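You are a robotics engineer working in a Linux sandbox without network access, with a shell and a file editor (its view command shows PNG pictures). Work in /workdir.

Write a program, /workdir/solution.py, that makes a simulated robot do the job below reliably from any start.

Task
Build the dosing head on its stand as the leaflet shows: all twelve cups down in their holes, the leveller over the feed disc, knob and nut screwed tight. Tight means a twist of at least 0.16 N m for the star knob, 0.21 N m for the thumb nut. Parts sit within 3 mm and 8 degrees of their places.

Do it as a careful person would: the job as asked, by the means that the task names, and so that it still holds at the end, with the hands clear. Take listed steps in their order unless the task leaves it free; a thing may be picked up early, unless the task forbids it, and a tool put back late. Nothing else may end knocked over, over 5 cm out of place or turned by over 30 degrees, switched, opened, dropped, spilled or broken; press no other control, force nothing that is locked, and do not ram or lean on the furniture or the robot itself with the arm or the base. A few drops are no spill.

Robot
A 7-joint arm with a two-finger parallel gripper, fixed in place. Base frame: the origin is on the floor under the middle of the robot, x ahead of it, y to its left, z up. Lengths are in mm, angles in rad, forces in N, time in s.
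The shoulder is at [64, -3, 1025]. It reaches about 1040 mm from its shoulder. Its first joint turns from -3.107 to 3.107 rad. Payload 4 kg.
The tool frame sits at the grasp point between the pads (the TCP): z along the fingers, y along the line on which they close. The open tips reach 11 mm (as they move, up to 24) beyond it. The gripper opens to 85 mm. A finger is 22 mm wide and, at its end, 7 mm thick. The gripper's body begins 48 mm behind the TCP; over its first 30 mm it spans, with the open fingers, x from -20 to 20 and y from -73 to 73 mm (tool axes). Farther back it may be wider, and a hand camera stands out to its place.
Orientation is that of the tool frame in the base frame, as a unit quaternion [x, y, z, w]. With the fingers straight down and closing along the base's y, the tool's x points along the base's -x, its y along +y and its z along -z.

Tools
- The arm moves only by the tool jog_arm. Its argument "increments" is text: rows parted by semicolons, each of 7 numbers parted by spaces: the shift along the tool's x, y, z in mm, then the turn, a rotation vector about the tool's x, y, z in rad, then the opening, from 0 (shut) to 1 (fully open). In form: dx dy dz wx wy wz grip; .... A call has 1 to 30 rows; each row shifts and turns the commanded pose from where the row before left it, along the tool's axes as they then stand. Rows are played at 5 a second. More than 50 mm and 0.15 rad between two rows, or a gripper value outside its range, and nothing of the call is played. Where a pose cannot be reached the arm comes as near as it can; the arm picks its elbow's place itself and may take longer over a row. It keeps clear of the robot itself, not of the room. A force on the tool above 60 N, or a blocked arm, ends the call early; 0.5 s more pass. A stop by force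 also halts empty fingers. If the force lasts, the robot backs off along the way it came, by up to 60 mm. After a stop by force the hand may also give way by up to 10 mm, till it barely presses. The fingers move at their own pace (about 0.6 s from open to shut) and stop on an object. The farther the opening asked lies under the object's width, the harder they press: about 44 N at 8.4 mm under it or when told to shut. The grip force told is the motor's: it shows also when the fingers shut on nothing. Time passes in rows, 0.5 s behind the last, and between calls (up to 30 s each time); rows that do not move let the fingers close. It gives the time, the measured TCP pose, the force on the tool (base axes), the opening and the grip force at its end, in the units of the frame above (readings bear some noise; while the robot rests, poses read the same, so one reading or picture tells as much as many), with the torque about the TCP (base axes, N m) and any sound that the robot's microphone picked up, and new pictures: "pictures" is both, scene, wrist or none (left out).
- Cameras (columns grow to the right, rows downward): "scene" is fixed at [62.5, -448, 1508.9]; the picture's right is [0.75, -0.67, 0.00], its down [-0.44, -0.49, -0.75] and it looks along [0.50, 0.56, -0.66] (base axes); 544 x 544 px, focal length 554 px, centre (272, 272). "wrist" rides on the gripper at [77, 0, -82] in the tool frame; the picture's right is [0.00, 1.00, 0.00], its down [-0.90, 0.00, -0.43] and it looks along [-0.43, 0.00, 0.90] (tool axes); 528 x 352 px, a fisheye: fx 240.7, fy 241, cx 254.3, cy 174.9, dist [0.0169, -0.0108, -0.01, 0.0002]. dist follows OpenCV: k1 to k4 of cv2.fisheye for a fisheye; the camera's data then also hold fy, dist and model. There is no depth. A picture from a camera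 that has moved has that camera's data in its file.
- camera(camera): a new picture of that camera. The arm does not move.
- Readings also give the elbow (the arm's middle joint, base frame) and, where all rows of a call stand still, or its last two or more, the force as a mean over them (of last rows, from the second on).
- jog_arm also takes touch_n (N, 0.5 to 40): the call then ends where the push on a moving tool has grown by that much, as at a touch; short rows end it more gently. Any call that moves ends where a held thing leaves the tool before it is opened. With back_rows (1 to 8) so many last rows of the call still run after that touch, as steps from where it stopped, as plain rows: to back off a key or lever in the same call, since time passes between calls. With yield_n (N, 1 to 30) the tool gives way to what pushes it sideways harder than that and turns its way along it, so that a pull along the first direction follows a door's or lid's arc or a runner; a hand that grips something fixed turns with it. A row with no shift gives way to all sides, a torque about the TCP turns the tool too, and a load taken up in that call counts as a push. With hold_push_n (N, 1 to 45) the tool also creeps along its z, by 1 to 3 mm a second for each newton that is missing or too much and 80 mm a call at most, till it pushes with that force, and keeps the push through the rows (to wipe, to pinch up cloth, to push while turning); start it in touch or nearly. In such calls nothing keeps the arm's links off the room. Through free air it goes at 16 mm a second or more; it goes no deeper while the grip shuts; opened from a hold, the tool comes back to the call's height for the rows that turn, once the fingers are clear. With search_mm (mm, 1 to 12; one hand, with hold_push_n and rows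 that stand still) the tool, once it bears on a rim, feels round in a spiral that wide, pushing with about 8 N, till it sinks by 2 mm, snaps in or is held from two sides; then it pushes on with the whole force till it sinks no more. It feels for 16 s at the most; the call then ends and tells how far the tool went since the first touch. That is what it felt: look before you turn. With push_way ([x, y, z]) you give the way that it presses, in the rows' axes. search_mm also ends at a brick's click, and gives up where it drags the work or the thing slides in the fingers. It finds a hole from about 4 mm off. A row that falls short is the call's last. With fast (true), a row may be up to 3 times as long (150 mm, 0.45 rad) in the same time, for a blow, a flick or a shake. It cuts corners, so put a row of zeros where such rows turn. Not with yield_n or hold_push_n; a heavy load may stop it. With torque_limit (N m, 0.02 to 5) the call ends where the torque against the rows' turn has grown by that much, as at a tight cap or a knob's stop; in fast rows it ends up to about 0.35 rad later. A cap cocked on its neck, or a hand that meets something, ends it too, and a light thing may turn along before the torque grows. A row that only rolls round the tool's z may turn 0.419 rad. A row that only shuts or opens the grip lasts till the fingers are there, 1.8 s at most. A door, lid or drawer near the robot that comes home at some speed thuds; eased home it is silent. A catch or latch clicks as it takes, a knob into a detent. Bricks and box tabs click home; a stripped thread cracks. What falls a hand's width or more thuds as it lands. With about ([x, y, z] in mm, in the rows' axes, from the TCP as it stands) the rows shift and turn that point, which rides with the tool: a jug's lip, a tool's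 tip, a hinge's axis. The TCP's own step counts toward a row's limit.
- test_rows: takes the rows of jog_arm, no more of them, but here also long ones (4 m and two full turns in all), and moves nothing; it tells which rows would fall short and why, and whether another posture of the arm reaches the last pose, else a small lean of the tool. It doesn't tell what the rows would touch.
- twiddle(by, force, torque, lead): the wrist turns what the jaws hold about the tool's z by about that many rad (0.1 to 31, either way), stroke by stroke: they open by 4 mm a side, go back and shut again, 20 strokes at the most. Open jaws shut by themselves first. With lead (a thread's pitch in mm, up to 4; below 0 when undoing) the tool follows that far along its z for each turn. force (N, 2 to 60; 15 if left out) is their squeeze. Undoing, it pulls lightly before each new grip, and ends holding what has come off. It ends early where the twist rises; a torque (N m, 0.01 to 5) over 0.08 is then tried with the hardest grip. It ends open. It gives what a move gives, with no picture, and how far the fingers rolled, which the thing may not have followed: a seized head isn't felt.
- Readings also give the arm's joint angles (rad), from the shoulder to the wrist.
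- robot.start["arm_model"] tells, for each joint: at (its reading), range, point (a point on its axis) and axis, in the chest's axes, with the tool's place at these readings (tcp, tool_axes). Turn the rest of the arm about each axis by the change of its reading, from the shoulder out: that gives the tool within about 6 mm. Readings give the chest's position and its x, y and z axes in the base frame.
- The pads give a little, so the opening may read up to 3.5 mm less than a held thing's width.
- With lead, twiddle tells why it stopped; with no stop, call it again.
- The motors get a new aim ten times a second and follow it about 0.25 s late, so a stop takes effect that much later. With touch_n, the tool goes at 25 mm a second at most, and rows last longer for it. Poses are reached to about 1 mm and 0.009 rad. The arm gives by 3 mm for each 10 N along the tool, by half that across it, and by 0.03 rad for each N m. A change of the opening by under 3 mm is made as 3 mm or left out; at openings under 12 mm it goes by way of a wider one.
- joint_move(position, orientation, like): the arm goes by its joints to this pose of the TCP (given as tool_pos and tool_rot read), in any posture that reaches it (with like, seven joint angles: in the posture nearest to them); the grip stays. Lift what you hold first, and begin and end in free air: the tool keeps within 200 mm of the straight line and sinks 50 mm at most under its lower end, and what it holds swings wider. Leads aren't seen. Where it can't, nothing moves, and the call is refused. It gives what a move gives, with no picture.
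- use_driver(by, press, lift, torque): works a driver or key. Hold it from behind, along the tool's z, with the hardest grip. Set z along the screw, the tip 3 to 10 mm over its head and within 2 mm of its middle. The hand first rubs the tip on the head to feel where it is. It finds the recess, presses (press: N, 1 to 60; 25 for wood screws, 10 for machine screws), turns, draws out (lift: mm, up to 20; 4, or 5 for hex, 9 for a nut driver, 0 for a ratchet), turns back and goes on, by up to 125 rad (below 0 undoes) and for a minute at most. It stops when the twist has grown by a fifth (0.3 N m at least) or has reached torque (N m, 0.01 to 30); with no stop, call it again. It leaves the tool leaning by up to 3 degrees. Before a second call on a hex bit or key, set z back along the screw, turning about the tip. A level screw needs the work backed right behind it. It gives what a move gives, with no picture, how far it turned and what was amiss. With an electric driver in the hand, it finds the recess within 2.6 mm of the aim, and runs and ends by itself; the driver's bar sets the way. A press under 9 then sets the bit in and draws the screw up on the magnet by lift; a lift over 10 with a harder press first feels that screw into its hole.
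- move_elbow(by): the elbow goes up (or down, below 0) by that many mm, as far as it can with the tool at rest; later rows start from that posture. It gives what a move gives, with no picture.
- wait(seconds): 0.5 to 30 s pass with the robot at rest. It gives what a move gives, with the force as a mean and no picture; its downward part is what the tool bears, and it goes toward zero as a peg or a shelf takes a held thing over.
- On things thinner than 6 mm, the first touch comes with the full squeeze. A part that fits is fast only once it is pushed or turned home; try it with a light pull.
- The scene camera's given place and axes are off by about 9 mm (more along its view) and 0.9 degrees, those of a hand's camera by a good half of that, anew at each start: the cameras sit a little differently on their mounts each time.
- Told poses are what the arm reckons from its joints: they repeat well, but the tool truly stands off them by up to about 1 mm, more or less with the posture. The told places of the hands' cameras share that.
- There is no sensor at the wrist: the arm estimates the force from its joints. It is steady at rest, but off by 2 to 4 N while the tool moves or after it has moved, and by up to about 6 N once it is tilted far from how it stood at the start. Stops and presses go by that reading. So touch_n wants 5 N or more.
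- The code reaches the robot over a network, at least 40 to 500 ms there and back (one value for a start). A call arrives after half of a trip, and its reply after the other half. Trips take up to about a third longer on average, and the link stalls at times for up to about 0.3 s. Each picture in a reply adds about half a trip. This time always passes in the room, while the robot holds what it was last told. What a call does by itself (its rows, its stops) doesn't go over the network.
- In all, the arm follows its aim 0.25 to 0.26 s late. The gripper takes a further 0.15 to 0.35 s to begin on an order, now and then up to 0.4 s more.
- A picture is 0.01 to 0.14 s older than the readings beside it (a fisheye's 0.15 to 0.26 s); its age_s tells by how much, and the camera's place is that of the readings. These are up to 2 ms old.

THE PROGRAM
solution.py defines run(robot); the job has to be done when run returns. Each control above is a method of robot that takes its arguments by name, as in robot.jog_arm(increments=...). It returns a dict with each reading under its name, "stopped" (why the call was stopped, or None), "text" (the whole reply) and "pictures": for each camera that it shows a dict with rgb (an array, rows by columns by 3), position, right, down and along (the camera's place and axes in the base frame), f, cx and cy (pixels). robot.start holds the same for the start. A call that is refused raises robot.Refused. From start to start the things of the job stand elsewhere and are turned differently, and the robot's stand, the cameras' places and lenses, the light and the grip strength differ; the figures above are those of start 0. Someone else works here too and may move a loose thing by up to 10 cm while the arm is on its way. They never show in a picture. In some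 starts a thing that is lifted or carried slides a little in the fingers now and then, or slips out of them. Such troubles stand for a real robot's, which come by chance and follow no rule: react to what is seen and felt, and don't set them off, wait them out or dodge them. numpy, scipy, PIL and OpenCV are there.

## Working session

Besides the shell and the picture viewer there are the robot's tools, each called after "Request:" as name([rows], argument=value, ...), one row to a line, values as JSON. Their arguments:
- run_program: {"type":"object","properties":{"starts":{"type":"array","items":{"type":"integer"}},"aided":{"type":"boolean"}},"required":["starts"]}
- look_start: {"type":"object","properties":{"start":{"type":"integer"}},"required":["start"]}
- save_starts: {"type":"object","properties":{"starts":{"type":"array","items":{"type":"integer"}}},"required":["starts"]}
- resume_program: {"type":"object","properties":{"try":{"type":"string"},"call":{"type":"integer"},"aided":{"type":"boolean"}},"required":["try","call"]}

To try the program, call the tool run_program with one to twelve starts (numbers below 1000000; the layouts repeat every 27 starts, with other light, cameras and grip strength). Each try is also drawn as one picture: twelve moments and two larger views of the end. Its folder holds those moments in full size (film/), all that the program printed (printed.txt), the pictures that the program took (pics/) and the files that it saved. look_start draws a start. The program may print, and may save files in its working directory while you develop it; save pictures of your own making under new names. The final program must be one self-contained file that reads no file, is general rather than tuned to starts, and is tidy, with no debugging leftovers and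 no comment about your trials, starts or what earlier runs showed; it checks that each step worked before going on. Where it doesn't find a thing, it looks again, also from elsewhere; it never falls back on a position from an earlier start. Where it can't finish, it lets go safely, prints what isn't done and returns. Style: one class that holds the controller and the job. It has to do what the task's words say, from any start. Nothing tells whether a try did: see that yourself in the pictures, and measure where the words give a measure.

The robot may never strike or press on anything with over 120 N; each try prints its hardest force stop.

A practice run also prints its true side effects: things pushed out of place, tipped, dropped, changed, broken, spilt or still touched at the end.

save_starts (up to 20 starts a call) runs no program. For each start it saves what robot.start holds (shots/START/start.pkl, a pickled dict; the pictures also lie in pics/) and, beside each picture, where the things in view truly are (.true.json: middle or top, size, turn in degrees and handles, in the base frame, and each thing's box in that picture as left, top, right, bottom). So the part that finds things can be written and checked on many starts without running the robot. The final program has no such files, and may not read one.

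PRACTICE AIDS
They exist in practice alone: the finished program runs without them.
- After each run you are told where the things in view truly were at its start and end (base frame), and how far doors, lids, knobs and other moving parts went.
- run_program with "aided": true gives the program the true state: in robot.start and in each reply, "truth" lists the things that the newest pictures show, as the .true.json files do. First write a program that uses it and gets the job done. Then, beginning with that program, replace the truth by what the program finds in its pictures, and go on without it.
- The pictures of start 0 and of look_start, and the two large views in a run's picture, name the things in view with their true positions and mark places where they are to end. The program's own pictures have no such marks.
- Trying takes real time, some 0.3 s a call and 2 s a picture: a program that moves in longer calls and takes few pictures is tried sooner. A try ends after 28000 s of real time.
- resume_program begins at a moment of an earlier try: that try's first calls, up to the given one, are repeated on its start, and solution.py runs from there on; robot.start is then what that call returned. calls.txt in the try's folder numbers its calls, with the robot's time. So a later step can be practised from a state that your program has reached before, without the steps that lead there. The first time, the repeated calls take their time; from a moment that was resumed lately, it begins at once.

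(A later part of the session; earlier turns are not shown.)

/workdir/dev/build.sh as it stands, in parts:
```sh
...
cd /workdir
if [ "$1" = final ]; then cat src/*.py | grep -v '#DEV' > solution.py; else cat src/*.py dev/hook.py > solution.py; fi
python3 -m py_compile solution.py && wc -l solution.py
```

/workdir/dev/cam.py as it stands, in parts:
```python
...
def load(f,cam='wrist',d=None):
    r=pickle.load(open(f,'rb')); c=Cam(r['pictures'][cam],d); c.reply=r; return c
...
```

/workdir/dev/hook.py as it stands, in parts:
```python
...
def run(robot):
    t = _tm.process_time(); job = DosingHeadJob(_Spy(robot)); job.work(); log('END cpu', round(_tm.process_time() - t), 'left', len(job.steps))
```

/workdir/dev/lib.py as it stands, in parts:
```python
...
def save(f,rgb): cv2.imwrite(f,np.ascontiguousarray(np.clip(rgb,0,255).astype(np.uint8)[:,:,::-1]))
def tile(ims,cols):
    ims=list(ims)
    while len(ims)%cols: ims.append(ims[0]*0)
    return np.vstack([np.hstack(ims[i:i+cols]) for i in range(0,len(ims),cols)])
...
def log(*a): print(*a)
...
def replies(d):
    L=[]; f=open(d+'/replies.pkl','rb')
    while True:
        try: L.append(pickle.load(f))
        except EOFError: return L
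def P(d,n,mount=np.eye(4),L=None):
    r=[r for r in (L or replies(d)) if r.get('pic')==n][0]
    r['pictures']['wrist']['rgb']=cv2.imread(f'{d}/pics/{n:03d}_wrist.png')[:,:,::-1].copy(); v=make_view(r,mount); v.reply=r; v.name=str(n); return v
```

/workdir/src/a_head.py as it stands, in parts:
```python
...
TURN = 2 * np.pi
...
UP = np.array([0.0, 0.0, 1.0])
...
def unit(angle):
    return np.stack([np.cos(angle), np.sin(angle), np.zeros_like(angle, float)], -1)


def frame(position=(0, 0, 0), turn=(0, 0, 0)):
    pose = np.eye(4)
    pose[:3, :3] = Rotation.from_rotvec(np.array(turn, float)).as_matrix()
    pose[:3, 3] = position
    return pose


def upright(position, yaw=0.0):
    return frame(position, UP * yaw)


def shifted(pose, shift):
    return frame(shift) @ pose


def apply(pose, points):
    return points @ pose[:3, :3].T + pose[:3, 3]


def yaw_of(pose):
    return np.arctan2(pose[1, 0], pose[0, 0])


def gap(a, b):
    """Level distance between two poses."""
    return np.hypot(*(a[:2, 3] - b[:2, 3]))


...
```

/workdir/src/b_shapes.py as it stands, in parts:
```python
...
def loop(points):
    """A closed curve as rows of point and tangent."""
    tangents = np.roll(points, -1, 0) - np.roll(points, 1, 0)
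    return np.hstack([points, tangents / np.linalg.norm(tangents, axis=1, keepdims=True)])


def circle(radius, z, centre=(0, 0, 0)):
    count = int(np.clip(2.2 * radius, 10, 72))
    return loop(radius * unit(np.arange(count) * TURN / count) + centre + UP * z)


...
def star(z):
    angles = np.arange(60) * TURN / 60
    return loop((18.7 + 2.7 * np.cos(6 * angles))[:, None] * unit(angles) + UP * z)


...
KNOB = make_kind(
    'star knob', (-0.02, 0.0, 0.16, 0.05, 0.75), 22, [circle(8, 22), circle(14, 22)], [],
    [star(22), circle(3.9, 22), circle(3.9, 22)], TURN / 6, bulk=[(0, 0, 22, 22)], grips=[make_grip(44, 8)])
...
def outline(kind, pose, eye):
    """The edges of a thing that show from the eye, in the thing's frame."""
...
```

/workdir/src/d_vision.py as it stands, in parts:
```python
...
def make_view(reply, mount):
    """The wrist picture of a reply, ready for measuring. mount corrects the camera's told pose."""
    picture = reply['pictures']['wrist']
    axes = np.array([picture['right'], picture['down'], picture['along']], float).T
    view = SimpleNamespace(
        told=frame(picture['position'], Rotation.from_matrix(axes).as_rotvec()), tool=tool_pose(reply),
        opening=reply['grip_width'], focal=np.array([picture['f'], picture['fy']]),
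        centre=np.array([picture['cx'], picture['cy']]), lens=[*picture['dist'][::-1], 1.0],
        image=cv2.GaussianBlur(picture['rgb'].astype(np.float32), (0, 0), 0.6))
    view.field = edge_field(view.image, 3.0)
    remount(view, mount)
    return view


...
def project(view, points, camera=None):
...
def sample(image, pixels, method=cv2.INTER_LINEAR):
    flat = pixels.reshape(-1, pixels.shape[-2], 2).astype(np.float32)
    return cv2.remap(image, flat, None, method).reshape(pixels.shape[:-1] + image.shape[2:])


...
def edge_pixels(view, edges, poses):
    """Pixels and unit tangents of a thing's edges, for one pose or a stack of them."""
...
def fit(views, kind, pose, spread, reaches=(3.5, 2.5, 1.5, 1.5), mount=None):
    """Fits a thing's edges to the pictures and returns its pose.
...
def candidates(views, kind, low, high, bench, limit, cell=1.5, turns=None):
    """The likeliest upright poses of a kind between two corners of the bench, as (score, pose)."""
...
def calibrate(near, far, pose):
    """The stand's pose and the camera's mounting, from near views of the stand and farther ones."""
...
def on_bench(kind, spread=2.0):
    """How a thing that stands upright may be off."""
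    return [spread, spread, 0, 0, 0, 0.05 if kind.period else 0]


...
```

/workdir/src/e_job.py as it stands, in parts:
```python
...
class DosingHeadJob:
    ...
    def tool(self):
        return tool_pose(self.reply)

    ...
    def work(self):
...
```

```bash
cd /workdir && ls runs/013_start0 | head -20 && grep -v '^  \[pic' runs/013_start0/log.txt | cut -c1-230 | grep -v '^seen' | head -230
```

```text
calls.txt
film
film.png
log.txt
pics
printed.txt
replies.pkl
solution.py
stand [(0.8226315975189209, array([[  1. ,   0. ,   0. , 663.9],
       [  0. ,   1. ,   0. , 211. ],
       [  0. ,   0. ,   1. , 740. ],
       [  0. ,   0. ,   0. ,   1. ]]))]
calibrated [664.61 209.59 739.37] -1.5704404769096245 [ 2.44 -3.13  3.32] [0.75]
leaflet [(0.7776946425437927, array([832.1 ,  98.66]), np.float64(6.705732024277717))]
STEP thrust bush 64.6
plan thrust bush 16.9 (np.float64(0.5), 32)
close [-0.09 -0.49] [0.94]
grasp [-6.25 -0.   24.12] [-6.21  0.71 24.15] [0.86] 31.1
release [664.6 209.6 757.4] 10.2 0.0
hold 0.87 0.89 [0.67 0.01 2.53] [ 0.01 -0.01] true-believed [0.6 1.  0.2] tilt 1
entry [ 0.49  0.01 99.19] true-believed [0.6 1.  0.2] tilt 1
lowered -0.0 0.0
proud thrust bush [0. 0. 5. 0.] 0.6475951522564792 0.6376358783120993
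STEP cup disc 109.2
plan cup disc 11.8 (np.float64(0.2), 32)
close [ 0.87 -0.19] [0.92]
grasp [-1.98  0.16 23.3 ] [-1.85  0.61 23.33] [0.91] 31.8
release [664.6 209.6 773.4] 6.1 0.0
hold 0.75 0.9 [ 0.21 -0.34  2.01] [0.   0.01] true-believed [-0.4 -0.1  0.3] tilt 0
entry [-0.16 -0.01 83.4 ] true-believed [-0.4 -0.1  0.3] tilt 0
lowered 1.0 0.0
proud cup disc [0. 0. 2. 0.] 0.8325451956436493 0.8298124105943911
disc [664.31 209.36] 30.157087619576057 [0.88]
STEP wide cup 139.8
plan wide cup 10.6 (np.float64(0.5), 38)
close [0.92 0.02] [0.86]
grasp [-4.69 -0.3  22.53] [-5.16  0.8  22.27] [0.79] 36.6
release [612.3 209.2 758.4] 2.6 9.6
hold 0.79 0.91 [-0.11  0.06  0.93] [ 0.05 -0.02] true-believed [1.8 0.3 0.9] tilt 0
disc [664.58 208.98] 30.138169520382785 [0.88]
entry [ 0.15  0.15 26.47] true-believed [1.8 0.3 0.9] tilt 0
lowered 10.0 9.6
proud wide cup [0. 0. 0. 0.] 0.9535390883128154 0.9535390883128154
STEP wide cup 171.8
plan wide cup 10.7 (np.float64(0.3), 38)
close [ 0.77 -0.4 ] [0.73]
grasp [-2.88  0.   22.28] [-3.36  0.38 22.13] [0.66] 36.6
release [638.5 254.  758.4] 2.9 9.2
hold 0.72 0.79 [ 1.4  -2.79  1.47] [-0.05  0.09] true-believed [ 0.   0.9 -1.3] tilt 3
disc [664.69 208.83] 30.439690126810824 [0.9]
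entry [-0.21 -0.13 26.47] true-believed [ 0.   0.9 -1.3] tilt 3
lowered 9.4 9.2
proud wide cup [0. 0. 0. 0.] 0.9503560551641408 0.9503560551641408
STEP wide cup 205.2
plan wide cup 6.7 (np.float64(0.0), 38)
close [-0.29 -0.31] [0.71]
grasp [-0.11  0.24 23.33] [-0.33  0.93 23.33] [0.66] 37.4
release [639.  163.6 758.4] 1.8 5.7
hold 0.76 0.83 [-0.51  0.35  0.92] [0.01 0.03] true-believed [-0.3  0.9  1.1] tilt 0
disc [665.35 209.91] 30.344688753652257 [0.8]
entry [ 0.42 -0.27 26.3 ] true-believed [-0.3  0.9  1.1] tilt 0
lowered 6.5 5.7
proud wide cup [ 0.  0. -3.  0.] 0.9135478945425679 0.9082370531361497
STEP wide cup 236.6
plan wide cup 7.2 (np.float64(0.0), 38)
close [0.67 0.13] [0.7]
grasp [ 0.53 -0.21 23.03] [-0.18  0.67 23.03] [0.67] 37.7
release [691.1 255.1 758.4] 2.3 5.9
hold 0.7 0.71 [-1.75 -1.12 -1.87] [-0. -0.] true-believed [-0.2  1.2  0.2] tilt 1
disc [665.13 208.02] 30.015344765355838 [0.8]
entry [ 0.22  0.13 27.1 ] true-believed [-0.2  1.2  0.2] tilt 1
lowered 6.9 5.9
proud wide cup [0. 0. 0. 0.] 0.9548176604539527 0.9548176604539527
STEP wide cup 266.5
plan wide cup 7.9 (np.float64(0.0), 38)
close [0.16 0.02] [0.63]
grasp [ 0.42 -0.37 22.23] [ 0.32  0.71 22.23] [0.51] 37.4
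release [691.1 163.  758.4] 3.2 11.8
hold 0.77 0.84 [-0.26 -1.39 -0.04] [-0.    0.04] true-believed [-0.1  0.2  1. ] tilt 0
disc [664.97 209.6 ] 29.992707265410388 [0.8]
entry [-0.7  -0.21 26.8 ] true-believed [-0.1  0.2  1. ] tilt 0
lowered 11.8 11.8
proud wide cup [ 0.  0. -1.  0.] 0.9433871054069526 0.9433871054069526
STEP wide cup 297.4
plan wide cup 9.3 (np.float64(0.0), 38)
close [ 0.49 -0.21] [0.72]
grasp [-0.12  0.51 22.13] [-0.14  0.86 22.13] [0.68] 37.7
release [717.  209.6 758.4] 4.6 11.8
hold 0.69 0.69 [-1.05 -0.82 -0.35] [0.02 0.01] true-believed [0.1 0.3 0.6] tilt 0
disc [664.53 209.42] 29.107533210227178 [0.67]
entry [-0.11  0.26 26.1 ] true-believed [0.1 0.3 0.6] tilt 0
lowered 12.0 11.8
proud wide cup [0. 0. 0. 0.] 0.9481784597741387 0.9481784597741387
STEP dose spacer 327.3
plan dose spacer 9.3 (np.float64(0.0), 32)
close [ 0.17 -0.09] [0.95]
grasp [ 0.28  0.73 23.03] [ 0.07  0.83 23.03] [0.88] 30.7
release [664.6 209.6 799.4] 6.1 0.0
hold 0.58 0.78 [ 0.23 -0.22  1.54] [-0.01 -0.02] true-believed [1.2 1.4 2.4] tilt 0
release [664.6 209.6 799.4] 6.1 0.0
hold 0.77 0.79 [-2.84 -1.02 -2.69] [0.06 0.02] true-believed [0.4 1.4 1.3] tilt 1
entry [-0.27  0.31 57.96] true-believed [0.4 1.4 1.3] tilt 1
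lowered -0.1 0.0
proud dose spacer [ 0.  0. -2.  0.] 0.5734559372234909 0.5653513700725364
STEP feed disc 359.9
plan feed disc 8.6 (np.float64(0.0), 32)
close [-0.18 -0.21] [0.85]
grasp [-0.   -0.41 23.33] [ 0.03  0.61 23.33] [0.79] 31.8
release [664.6 209.6 811.4] 5.5 0.0
hold 0.7 0.76 [0.35 0.15 1.47] [0. 0.] true-believed [0.  0.9 0.5] tilt 0
entry [ 0.01 -0.21 45.39] true-believed [0.  0.9 0.5] tilt 0
lowered 0.9 0.0
proud feed disc [0. 0. 1. 0.] 0.8005105301819533 0.8005105301819533
disc [664.55 209.41] 29.788854231790896 [0.86]
STEP narrow cup 389.4
plan narrow cup 9.6 (np.float64(0.4), 32)
close [0.17 0.56] [0.86]
grasp [-3.98 -0.52 23.54] [-3.92  0.39 23.57] [0.73] 30.7
release [716.5 209.2 775.4] 2.6 10.1
hold 0.65 0.61 [2.66 0.25 2.91] [-0.03  0.  ] true-believed [0.5 0.9 0.9] tilt 0
disc [663.65 209.4 ] 30.00104147461249 [0.62]
entry [-0.63 -0.61 45.49] true-believed [0.5 0.9 0.9] tilt 0
lowered 10.5 10.1
proud narrow cup [ 0. -1. -1.  0.] 0.8330672486918319 0.8330672486918319
STEP narrow cup 419.6
plan narrow cup 7.6 (np.float64(0.0), 32)
close [-0.09  0.21] [0.76]
grasp [-0.19  0.29 23.13] [-0.34  0.77 23.13] [0.7] 31.4
release [637.7 164.4 775.4] 3.4 13.6
hold 0.68 0.7 [-1.11 -0.36 -0.62] [0.01 0.01] true-believed [0.4 1.4 1.2] tilt 0
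disc [664.92 209.63] 29.54006222962808 [0.78]
entry [ 0.13  0.37 45.9 ] true-believed [0.4 1.4 1.2] tilt 0
lowered 15.7 13.6
proud narrow cup [0. 0. 0. 0.] 0.9368782621330046 0.9368782621330046
STEP narrow cup 449.4
plan narrow cup 7.6 (np.float64(0.0), 32)
close [-0.16 -0.08] [0.82]
grasp [ 0.5  -0.71 23.43] [ 0.77  0.53 23.43] [0.71] 30.7
release [612.9 210.  775.4] 3.4 13.4
hold 0.54 0.69 [-0.51 -0.51  1.06] [0.02 0.01] true-believed [0.6 0.2 1.2] tilt 0
disc [664.74 209.43] 29.802434219882237 [0.84]
entry [ 0.29 -0.98 45.61] true-believed [0.6 0.2 1.2] tilt 0
lowered 14.8 13.4
proud narrow cup [0. 0. 1. 0.] 0.9207487377838626 0.9207487377838626
STEP narrow cup 481.0
plan narrow cup 7.7 (np.float64(0.0), 32)
close [ 0.24 -0.3 ] [0.73]
grasp [-0.22 -0.43 23.33] [-0.34  0.8  23.33] [0.7] 31.4
release [690.6 164.3 775.4] 3.5 13.4
hold 0.6 0.62 [ 4.21 -1.54 -5.36] [-0.15  0.05] true-believed [0.5 0.9 0. ] tilt 0
disc [663.62 210.14] 29.516611275854167 [0.73]
entry [ 0.24  0.33 45.2 ] true-believed [0.5 0.9 0. ] tilt 0
lowered 15.8 13.4
proud narrow cup [ 0.  0. -2.  0.] 0.8285759154717647 0.7962380373346369
STEP narrow cup 508.9
plan narrow cup 7.7 (np.float64(0.0), 32)
close [ 0.1  -0.11] [0.77]
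grasp [ 0.19 -0.   23.03] [ 0.1   0.62 23.03] [0.69] 31.4
release [638.  255.4 775.4] 3.6 13.7
hold 0.34 0.57 [-0.54  0.59  1.56] [ 0.01 -0.02] true-believed [0.3 1.1 2.2] tilt 0
release [638.  255.4 775.4] 4.1 15.8
hold 0.59 0.59 [-0.21  0.53 -1.03] [-0.01 -0.01] true-believed [ 0.5  0.  -0.2] tilt 1
disc [664.78 209.04] 29.947781254856064 [0.83]
entry [ 0.28 -0.44 45.07] true-believed [ 0.5  0.  -0.2] tilt 1
lowered 18.3 15.8
proud narrow cup [0. 0. 0. 0.] 0.8975740668665394 0.8975740668665394
STEP narrow cup 545.4
plan narrow cup 8.8 (np.float64(0.0), 32)
close [-0.38  0.04] [0.77]
grasp [ 0.15 -0.19 23.33] [ 0.25  0.5  23.33] [0.61] 31.4
release [690.8 254.1 775.4] 4.7 13.5
hold 0.64 0.68 [-0.94 -0.79 -0.74] [0.02 0.01] true-believed [0.4 1.2 0.5] tilt 1
disc [664.2  208.51] 29.628798363946178 [0.82]
entry [ 0.05 -0.47 44.6 ] true-believed [0.4 1.2 0.5] tilt 1
lowered 13.1 13.5
proud narrow cup [0. 1. 0. 0.] 0.8925013452337879 0.8925013452337879
STEP star knob 575.7
plan star knob 5.8 (np.float64(0.0), 44)
close [-0.21  0.26] [0.53]
grasp [ 0.34  0.38 21.43] [-0.19  0.68 21.43] [0.47] 38.1
release [664.6 209.6 835.4] 0.2 0.0
hold 0.52 0.74 [-2.87 -1.84 -2.98] [-0.05 -0.03] 
release [664.6 209.6 835.4] 0.0 0.0
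hold 0.68 0.73 [3.76 2.55 2.95] [-0.03 -0.02] 
entry [ 0.09  0.03 21.26] 
lowered 13.2 0.0
  ! call 334 634.2 [669.4, 212.8, 877.7] 0.0 ['stopped: the grip shut on nothing']
twiddle [669.4, 212.8, 877.7] 3.316 the grip shut on nothing
  ! call 335 636.2 [669.4, 212.8, 877.7] 0.0 ['stopped: the jaws are shut, and hold nothing']
twiddle [669.4, 212.8, 877.7] 0.0 the jaws are shut, and hold nothing
  ! call 336 638.3 [669.4, 212.8, 877.7] 0.0 ['stopped: the jaws are shut, and hold nothing']
twiddle [669.4, 212.8, 877.7] 0.0 the jaws are shut, and hold nothing
  ! call 337 640.4 [669.4, 212.8, 877.7] 0.0 ['stopped: the jaws are shut, and hold nothing']
twiddle [669.4, 212.8, 877.7] 0.0 the jaws are shut, and hold nothing
  ! call 338 642.4 [669.4, 212.8, 877.7] 0.0 ['stopped: the jaws are shut, and hold nothing']
twiddle [669.4, 212.8, 877.7] 0.0 the jaws are shut, and hold nothing
  ! call 339 644.5 [669.4, 212.8, 877.7] 0.0 ['stopped: the jaws are shut, and hold nothing']
twiddle [669.4, 212.8, 877.7] 0.0 the jaws are shut, and hold nothing
  ! call 340 646.6 [669.4, 212.8, 877.7] 0.0 ['stopped: the jaws are shut, and hold nothing']
twiddle [669.4, 212.8, 877.7] 0.0 the jaws are shut, and hold nothing
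  ! call 341 648.6 [669.4, 212.8, 877.7] 0.0 ['stopped: the jaws are shut, and hold nothing']
twiddle [669.4, 212.8, 877.7] 0.0 the jaws are shut, and hold nothing
  ! call 342 650.7 [669.4, 212.8, 877.7] 0.0 ['stopped: the jaws are shut, and hold nothing']
twiddle [669.4, 212.8, 877.7] 0.0 the jaws are shut, and hold nothing
  ! call 343 652.8 [669.4, 212.8, 877.7] 0.0 ['stopped: the jaws are shut, and hold nothing']
twiddle [669.4, 212.8, 877.7] 0.0 the jaws are shut, and hold nothing
SETBACK the star knob does not come tight
STEP star knob 652.8
SETBACK no star knob was found
STEP star knob 744.3
SETBACK no star knob was found
END cpu 76 left 4
```

View /workdir/runs/013_start0/film.png

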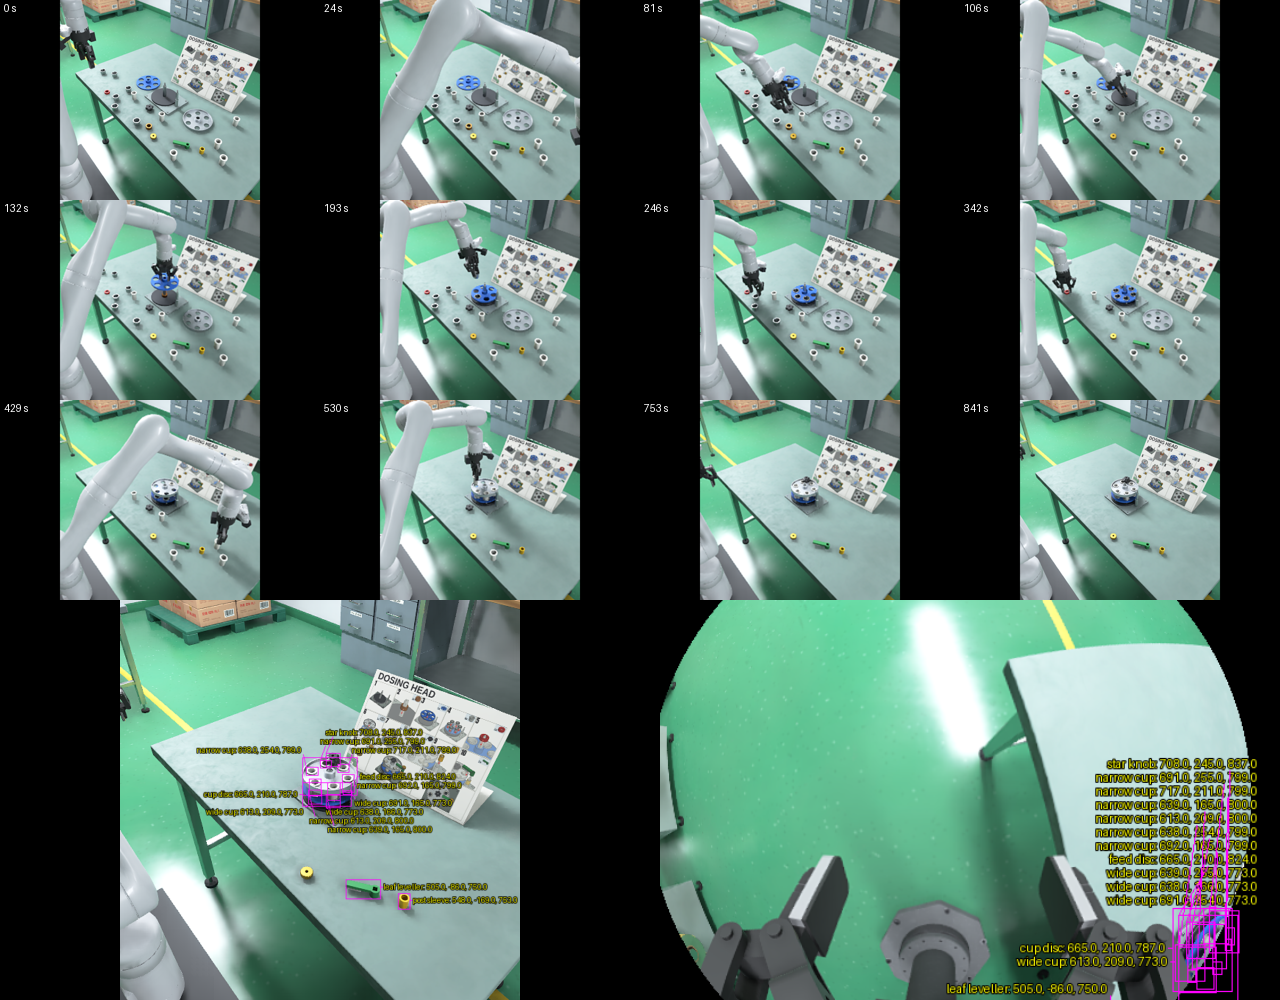

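```bash
cd /workdir && sed -i "s|pics/{n:03d}_wrist.png|pics/{r[\"call\"]:03d}_wrist.png|" dev/lib.py && tail -1 dev/lib.py && grep -n -A32 'STEP star knob 575' runs/013_start0/log.txt | cut -c1-150 | grep -v seen | head -34; ls runs/013_start0/pics | tail -60 | head -30 | tr '\n' ' '
```

```text
    r['pictures']['wrist']['rgb']=cv2.imread(f'{d}/pics/{r["call"]:03d}_wrist.png')[:,:,::-1].copy(); v=make_view(r,mount); v.reply=r; v.name=str(n); return v
284:STEP star knob 575.7
285-plan star knob 5.8 (np.float64(0.0), 44)
286-  [pic 99 call 316]
288-  [pic 100 call 318]
289-close [-0.21  0.26] [0.53]
290-  [pic 101 call 321]
291-grasp [ 0.34  0.38 21.43] [-0.19  0.68 21.43] [0.47] 38.1
292-release [664.6 209.6 835.4] 0.2 0.0
293-  [pic 102 call 325]
294-hold 0.52 0.74 [-2.87 -1.84 -2.98] [-0.05 -0.03] 
295-release [664.6 209.6 835.4] 0.0 0.0
296-  [pic 103 call 329]
297-hold 0.68 0.73 [3.76 2.55 2.95] [-0.03 -0.02] 
298-entry [ 0.09  0.03 21.26] 
299-lowered 13.2 0.0
300-  ! call 334 634.2 [669.4, 212.8, 877.7] 0.0 ['stopped: the grip shut on nothing']
301-twiddle [669.4, 212.8, 877.7] 3.316 the grip shut on nothing
302-  ! call 335 636.2 [669.4, 212.8, 877.7] 0.0 ['stopped: the jaws are shut, and hold nothing']
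303-twiddle [669.4, 212.8, 877.7] 0.0 the jaws are shut, and hold nothing
304-  ! call 336 638.3 [669.4, 212.8, 877.7] 0.0 ['stopped: the jaws are shut, and hold nothing']
305-twiddle [669.4, 212.8, 877.7] 0.0 the jaws are shut, and hold nothing
306-  ! call 337 640.4 [669.4, 212.8, 877.7] 0.0 ['stopped: the jaws are shut, and hold nothing']
307-twiddle [669.4, 212.8, 877.7] 0.0 the jaws are shut, and hold nothing
308-  ! call 338 642.4 [669.4, 212.8, 877.7] 0.0 ['stopped: the jaws are shut, and hold nothing']
309-twiddle [669.4, 212.8, 877.7] 0.0 the jaws are shut, and hold nothing
310-  ! call 339 644.5 [669.4, 212.8, 877.7] 0.0 ['stopped: the jaws are shut, and hold nothing']
311-twiddle [669.4, 212.8, 877.7] 0.0 the jaws are shut, and hold nothing
312-  ! call 340 646.6 [669.4, 212.8, 877.7] 0.0 ['stopped: the jaws are shut, and hold nothing']
313-twiddle [669.4, 212.8, 877.7] 0.0 the jaws are shut, and hold nothing
314-  ! call 341 648.6 [669.4, 212.8, 877.7] 0.0 ['stopped: the jaws are shut, and hold nothing']
315-twiddle [669.4, 212.8, 877.7] 0.0 the jaws are shut, and hold nothing
316-  ! call 342 650.7 [669.4, 212.8, 877.7] 0.0 ['stopped: the jaws are shut, and hold nothing']
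429_wrist.json 429_wrist.png 431_wrist.json 431_wrist.png 433_wrist.json 433_wrist.png 435_wrist.json 435_wrist.png 437_wrist.json 437_wrist.png 439_wrist.json 439_wrist.png 442_wrist.json 442_wrist.png 444_wrist.json 444_wrist.png 446_wrist.json 446_wrist.png 448_wrist.json 448_wrist.png 450_wrist.json 450_wrist.png 452_wrist.json 452_wrist.png 454_wrist.json 454_wrist.png 456_wrist.json 456_wrist.png 458_wrist.json 458_wrist.png 
```

```bash
cd /workdir && ls runs/013_start0/pics | grep png | wc -l; ls runs/013_start0/pics | grep png | head -30 | tr '\n' ' '; echo; grep pic runs/013_start0/log.txt | head -30 | tr '\n' ' '; echo; grep -c pic runs/013_start0/log.txt; head -5 runs/013_start0/calls.txt | cut -c1-200; tail -3 runs/013_start0/calls.txt | cut -c1-200; cat runs/013_start0/pics/458_wrist.json | head -c 600
```

```text
153
000_scene.png 000_wrist.png 002_wrist.png 005_wrist.png 008_wrist.png 010_wrist.png 013_wrist.png 015_wrist.png 018_wrist.png 020_wrist.png 023_wrist.png 025_wrist.png 028_wrist.png 030_wrist.png 033_wrist.png 035_wrist.png 038_wrist.png 042_wrist.png 045_wrist.png 048_wrist.png 051_wrist.png 056_wrist.png 064_wrist.png 067_wrist.png 070_wrist.png 073_wrist.png 078_wrist.png 085_wrist.png 088_wrist.png 091_wrist.png 
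  [pic 1 call 2]   [pic 2 call 4]   [pic 3 call 6]   [pic 4 call 8]   [pic 5 call 10]   [pic 6 call 12]   [pic 7 call 14]   [pic 8 call 16]   [pic 9 call 18]   [pic 10 call 20]   [pic 11 call 22]   [pic 12 call 24]   [pic 13 call 26]   [pic 14 call 28]   [pic 15 call 30]   [pic 16 call 33]   [pic 17 call 35]   [pic 18 call 37]   [pic 19 call 40]   [pic 20 call 44]   [pic 21 call 50]   [pic 22 call 52]   [pic 23 call 54]   [pic 24 call 57]   [pic 25 call 61]   [pic 26 call 67]   [pic 27 call 69]   [pic 28 call 71]   [pic 29 call 74]   [pic 30 call 78] 
151
1 4.2 s jog_arm
2 5.2 s jog_arm
3 7.4 s jog_arm
4 9.2 s jog_arm
5 10.7 s jog_arm
438 837.0 s jog_arm
439 839.6 s jog_arm
440 840.6 s jog_arm
{"position": [749.5, 34.1, 1068.9], "right": [0.0502, -0.9988, 0.0009], "down": [-0.9977, -0.0501, 0.0466], "along": [-0.0464, -0.0032, -0.9989], "f": 240.7, "cx": 254.3, "cy": 174.9, "fy": 241.0, "dist": [0.0169, -0.0108, -0.01, 0.0002], "model": "fisheye", "age_s": 0.2}
```

```bash
cd /workdir && python3 - <<'E'
s=open('dev/lib.py').read()
s=s.replace('''cv2.imread(f'{d}/pics/{r["call"]:03d}_wrist.png')''','''cv2.imread(sorted(glob.glob(d+'/pics/*_wrist.png'),key=lambda f:int(f.split('/')[-1].split('_')[0]))[n])''')
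s+='''
def state(d):
    return pickle.load(open(d+'/state.pkl','rb'))
'''
open('dev/lib.py','w').write(s)
s=open('dev/hook.py').read()
s=s.replace("job.work(); log(","job.work(); _pk.dump(dict(mount=job.mount, stand=job.stand and job.stand.pose), open('state.pkl', 'wb')); log(")
open('dev/hook.py','w').write(s)
E
cat > dev/t1.py <<'E'
exec(open('/workdir/dev/lib.py').read())
d='runs/013_start0'; L=replies(d)
vs=[P(d,n,L=L) for n in range(1,19)]
pose,mount=calibrate(vs[14:18],[v for v in vs[:14] if gap(v.camera,frame((664,211,0)))<350],upright((663.9,211,740)))
print(pose[:3,3],mount[:3,3],Rotation.from_matrix(mount[:3,:3]).as_rotvec()*1000)
pickle.dump(dict(mount=mount,stand=pose),open(d+'/state.pkl','wb'))
ims=[]
for n in (99,100,101,102,103):
    v=P(d,n,mount,L); im=v.reply['pictures']['wrist']['rgb'][100:352,130:382]
    ims.append(cv2.resize(im,None,fx=2,fy=2,interpolation=cv2.INTER_CUBIC))
    print([ (t['name'],t['centre']) for t in v.reply['truth'] if 'knob' in t['name']])
save('v/a.png',tile(ims,3))
E
python3 dev/t1.py
```

```text
[664.72 209.73 739.45] [ 2.77 -2.88  3.33] [-11.26   1.57   1.37]
[]
[]
[]
[]
[]
```

View /workdir/v/a.png

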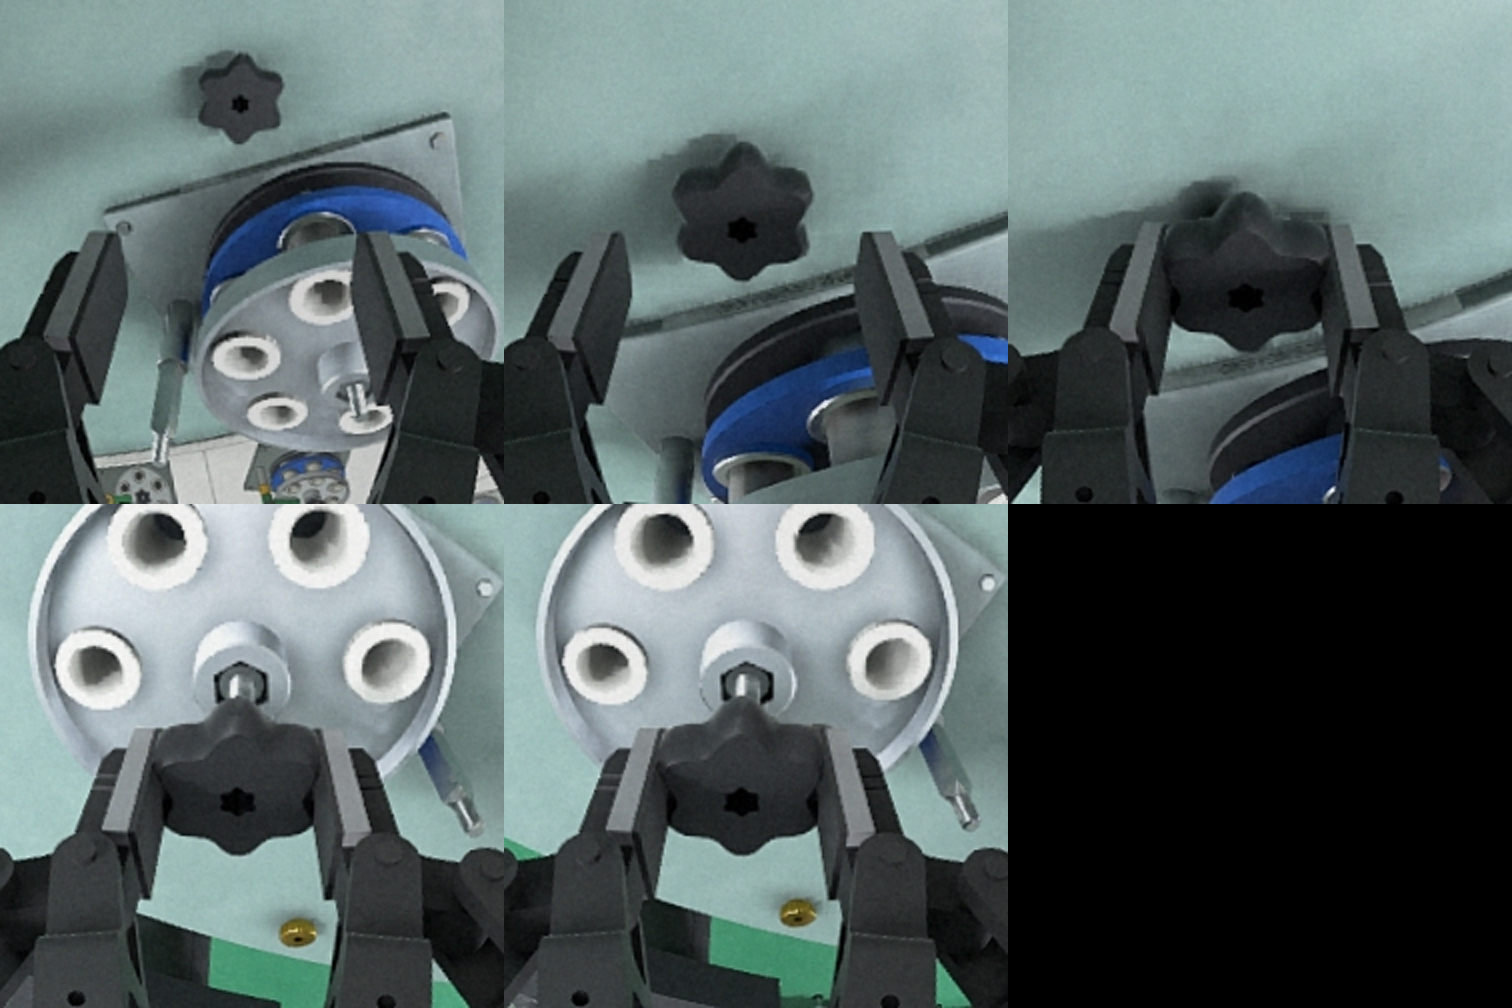

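```bash
cd /workdir && cat > dev/t2.py <<'E'
exec(open('/workdir/dev/lib.py').read())
d='runs/013_start0'; L=replies(d); mount=state(d)['mount']
vs=[P(d,n,mount,L) for n in (99,100,101)]
c=candidates(vs[:1],KNOB,vs[2].tool[:2,3]-20,vs[2].tool[:2,3]+20,739.5,1)[0][1]
p=fit(vs[:2],KNOB,c,on_bench(KNOB)); print(p[:3,3],np.degrees(yaw_of(p)))
far=[P(d,n,mount,L) for n in range(1,19)]
far=sorted(far,key=lambda v:gap(v.camera,p))[:9]
ims=[]
for v in vs+far:
    uv=project(v,apply(p,np.array([[0,0,11.]])))[0]; h=28*240/np.linalg.norm(v.camera[:3,3]-p[:3,3]); sc=190/h
    im=cv2.warpAffine(np.clip((v.reply['pictures']['wrist']['rgb']/255.)**.6*300,0,255).astype(np.uint8),np.array([[sc,0,190-uv[0]*sc],[0,sc,190-uv[1]*sc]]),(380,380),flags=cv2.INTER_CUBIC)
    for z,col in ((22,(255,0,255)),(8,(255,255,0))):
        for u in (project(v,apply(p,star(z)[:,:3]))-uv)*sc+190: cv2.circle(im,(int(u[0]*16),int(u[1]*16)),16,col,-1,cv2.LINE_AA,4)
    ims.append(im)
save('v/a.png',tile(ims,4))
E
python3 dev/t2.py
```

```text
[541.57 193.73 739.5 ] 39.743074304391044
```

View /workdir/v/a.png

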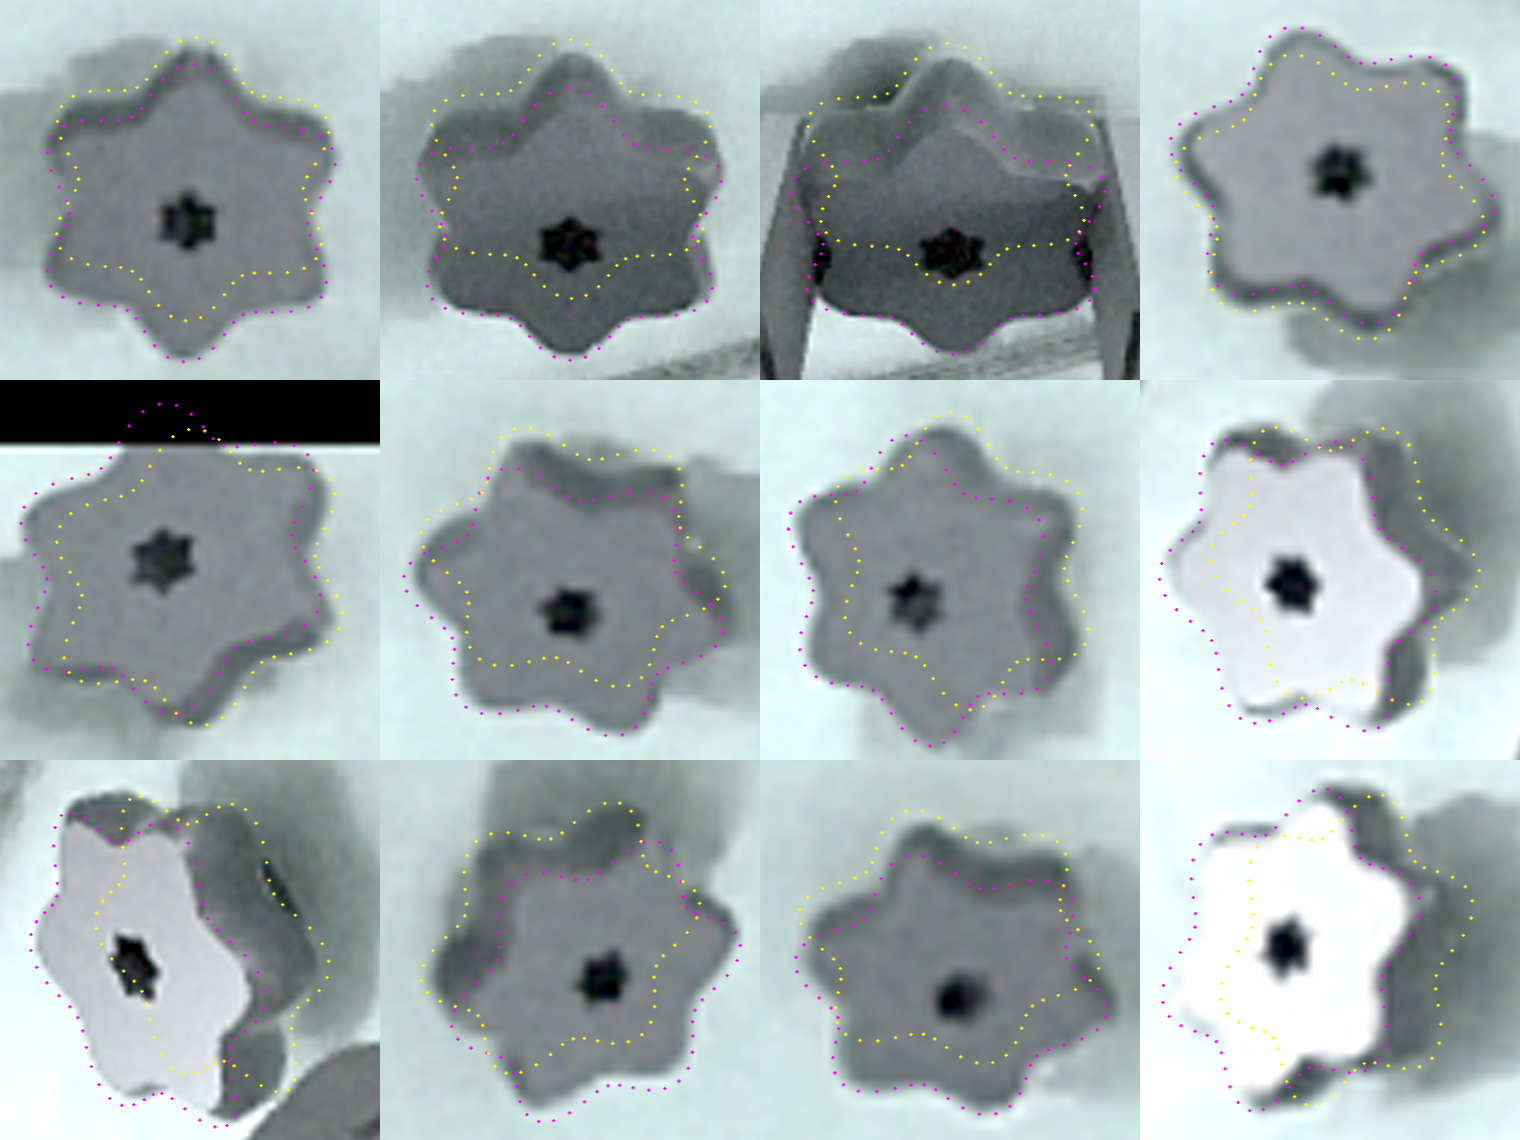

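```bash
cd /workdir && cat > dev/t3.py <<'E'
exec(open('/workdir/dev/lib.py').read())
from scipy.optimize import minimize
d='runs/013_start0'; L=replies(d); mount=state(d)['mount']
vs=[P(d,n,mount,L) for n in (99,100)]
p=upright((541.57,193.73,739.6),np.radians(39.74))
far=sorted([P(d,n,mount,L) for n in range(1,19)],key=lambda v:gap(v.camera,p))[:9]
def st(z,r,a,n=60):
    t=np.arange(n)*TURN/n; return loop((r+a*np.cos(6*t))[:,None]*unit(t)+UP*z)
def kind(e,walls=[]): return SimpleNamespace(**{**vars(KNOB),'edges':e,'walls':walls})
def strength(views,k,pose):
    s=0
    for v in views:
        e=outline(k,pose,v.camera[:3,3]); px,t=edge_pixels(v,e,pose); n=t[:,::-1]*(1,-1)
        g=np.linalg.norm(sample(v.image,px+.4*n,cv2.INTER_CUBIC)-sample(v.image,px-.4*n,cv2.INTER_CUBIC),axis=1)
        s+=np.sqrt(g).mean()
    return s/len(views)
views=vs*3+far
r=minimize(lambda x:-strength(views,kind(st(x[3],x[4],x[5],36)),shifted(p@upright((0,0,0),x[2]/20),(x[0],x[1],0))),[0,0,0,22,3.4,.5],method='Nelder-Mead',options=dict(initial_simplex=np.array([0,0,0,22,3.4,.5])+np.vstack([np.zeros(6),np.eye(6)*.5]),maxfev=500))
print('bore',r.x,r.fun); p=shifted(p,(r.x[0],r.x[1],0))
for z in (22,):
  for rr in np.arange(16.4,19.2,.3): print(z,round(rr,1),[round(strength([v],kind(st(z,rr,rr*.144)),p),2) for v in vs+far])
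print()
def near(v,e): 
    eye=apply(np.linalg.inv(p),v.camera[:3,3]); n=np.stack([e[:,4],-e[:,3]],1); w=eye[:2]-e[:,:2]; return e[(n*w).sum(1)>.5*np.linalg.norm(w,axis=1)]
for z in np.arange(8,15): print(z,[round(strength([v],kind(near(v,st(z,18.6,2.7))),p),2) for v in vs+far])
E
python3 dev/t3.py | sed 's/np.float32//g; s/np.float64//g'
```

```text
bore [ 0.34 -0.57 -0.1  22.75  3.86  0.26] -6.460354804992676
22 16.4 [(2.91), (2.53), (3.96), (3.03), (3.23), (3.38), (6.09), (5.12), (4.52), (3.67), (7.64)]
22 16.7 [(3.35), (3.1), (4.11), (3.53), (3.57), (3.87), (6.44), (5.86), (4.85), (4.04), (7.8)]
22 17.0 [(3.74), (3.61), (4.44), (3.92), (3.94), (4.27), (6.57), (6.3), (5.08), (4.35), (7.7)]
22 17.3 [(4.02), (3.96), (4.89), (4.15), (4.3), (4.59), (6.6), (6.37), (5.19), (4.65), (7.29)]
22 17.6 [(4.21), (4.17), (5.17), (4.24), (4.61), (4.88), (6.3), (6.04), (5.21), (4.91), (6.76)]
22 17.9 [(4.36), (4.26), (5.32), (4.32), (4.77), (5.1), (6.18), (5.71), (5.15), (5.11), (6.37)]
22 18.2 [(4.44), (4.11), (5.43), (4.17), (4.88), (5.21), (5.97), (5.29), (5.02), (5.23), (5.98)]
22 18.5 [(4.49), (3.88), (5.44), (4.04), (4.97), (5.19), (5.56), (4.73), (4.77), (5.38), (5.68)]
22 18.8 [(4.46), (3.52), (5.58), (4.04), (4.98), (5.01), (5.23), (4.2), (4.47), (5.42), (5.35)]
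22 19.1 [(4.34), (3.12), (5.6), (4.14), (4.82), (4.74), (4.95), (3.8), (4.08), (5.36), (5.06)]

8 [(5.67), (2.62), (6.2), (6.3), (3.62), (4.84), (3.56), (2.82), (3.7), (3.75), (3.18)]
9 [(5.87), (3.49), (6.32), (6.56), (4.04), (5.83), (4.05), (4.07), (4.43), (4.49), (3.55)]
10 [(5.96), (4.3), (6.38), (6.59), (4.84), (6.52), (4.66), (4.65), (4.7), (5.2), (3.88)]
11 [(5.95), (4.37), (6.32), (6.45), (5.55), (6.58), (4.76), (4.11), (4.59), (5.79), (4.26)]
12 [(5.69), (3.72), (6.17), (6.12), (5.85), (6.24), (4.72), (2.73), (4.27), (6.18), (4.42)]
13 [(5.28), (3.21), (5.97), (5.59), (5.82), (5.53), (4.45), (2.11), (3.62), (6.31), (4.29)]
14 [(4.8), (2.64), (5.69), (4.86), (5.36), (4.55), (3.86), (1.83), (2.77), (6.1), (3.97)]
```

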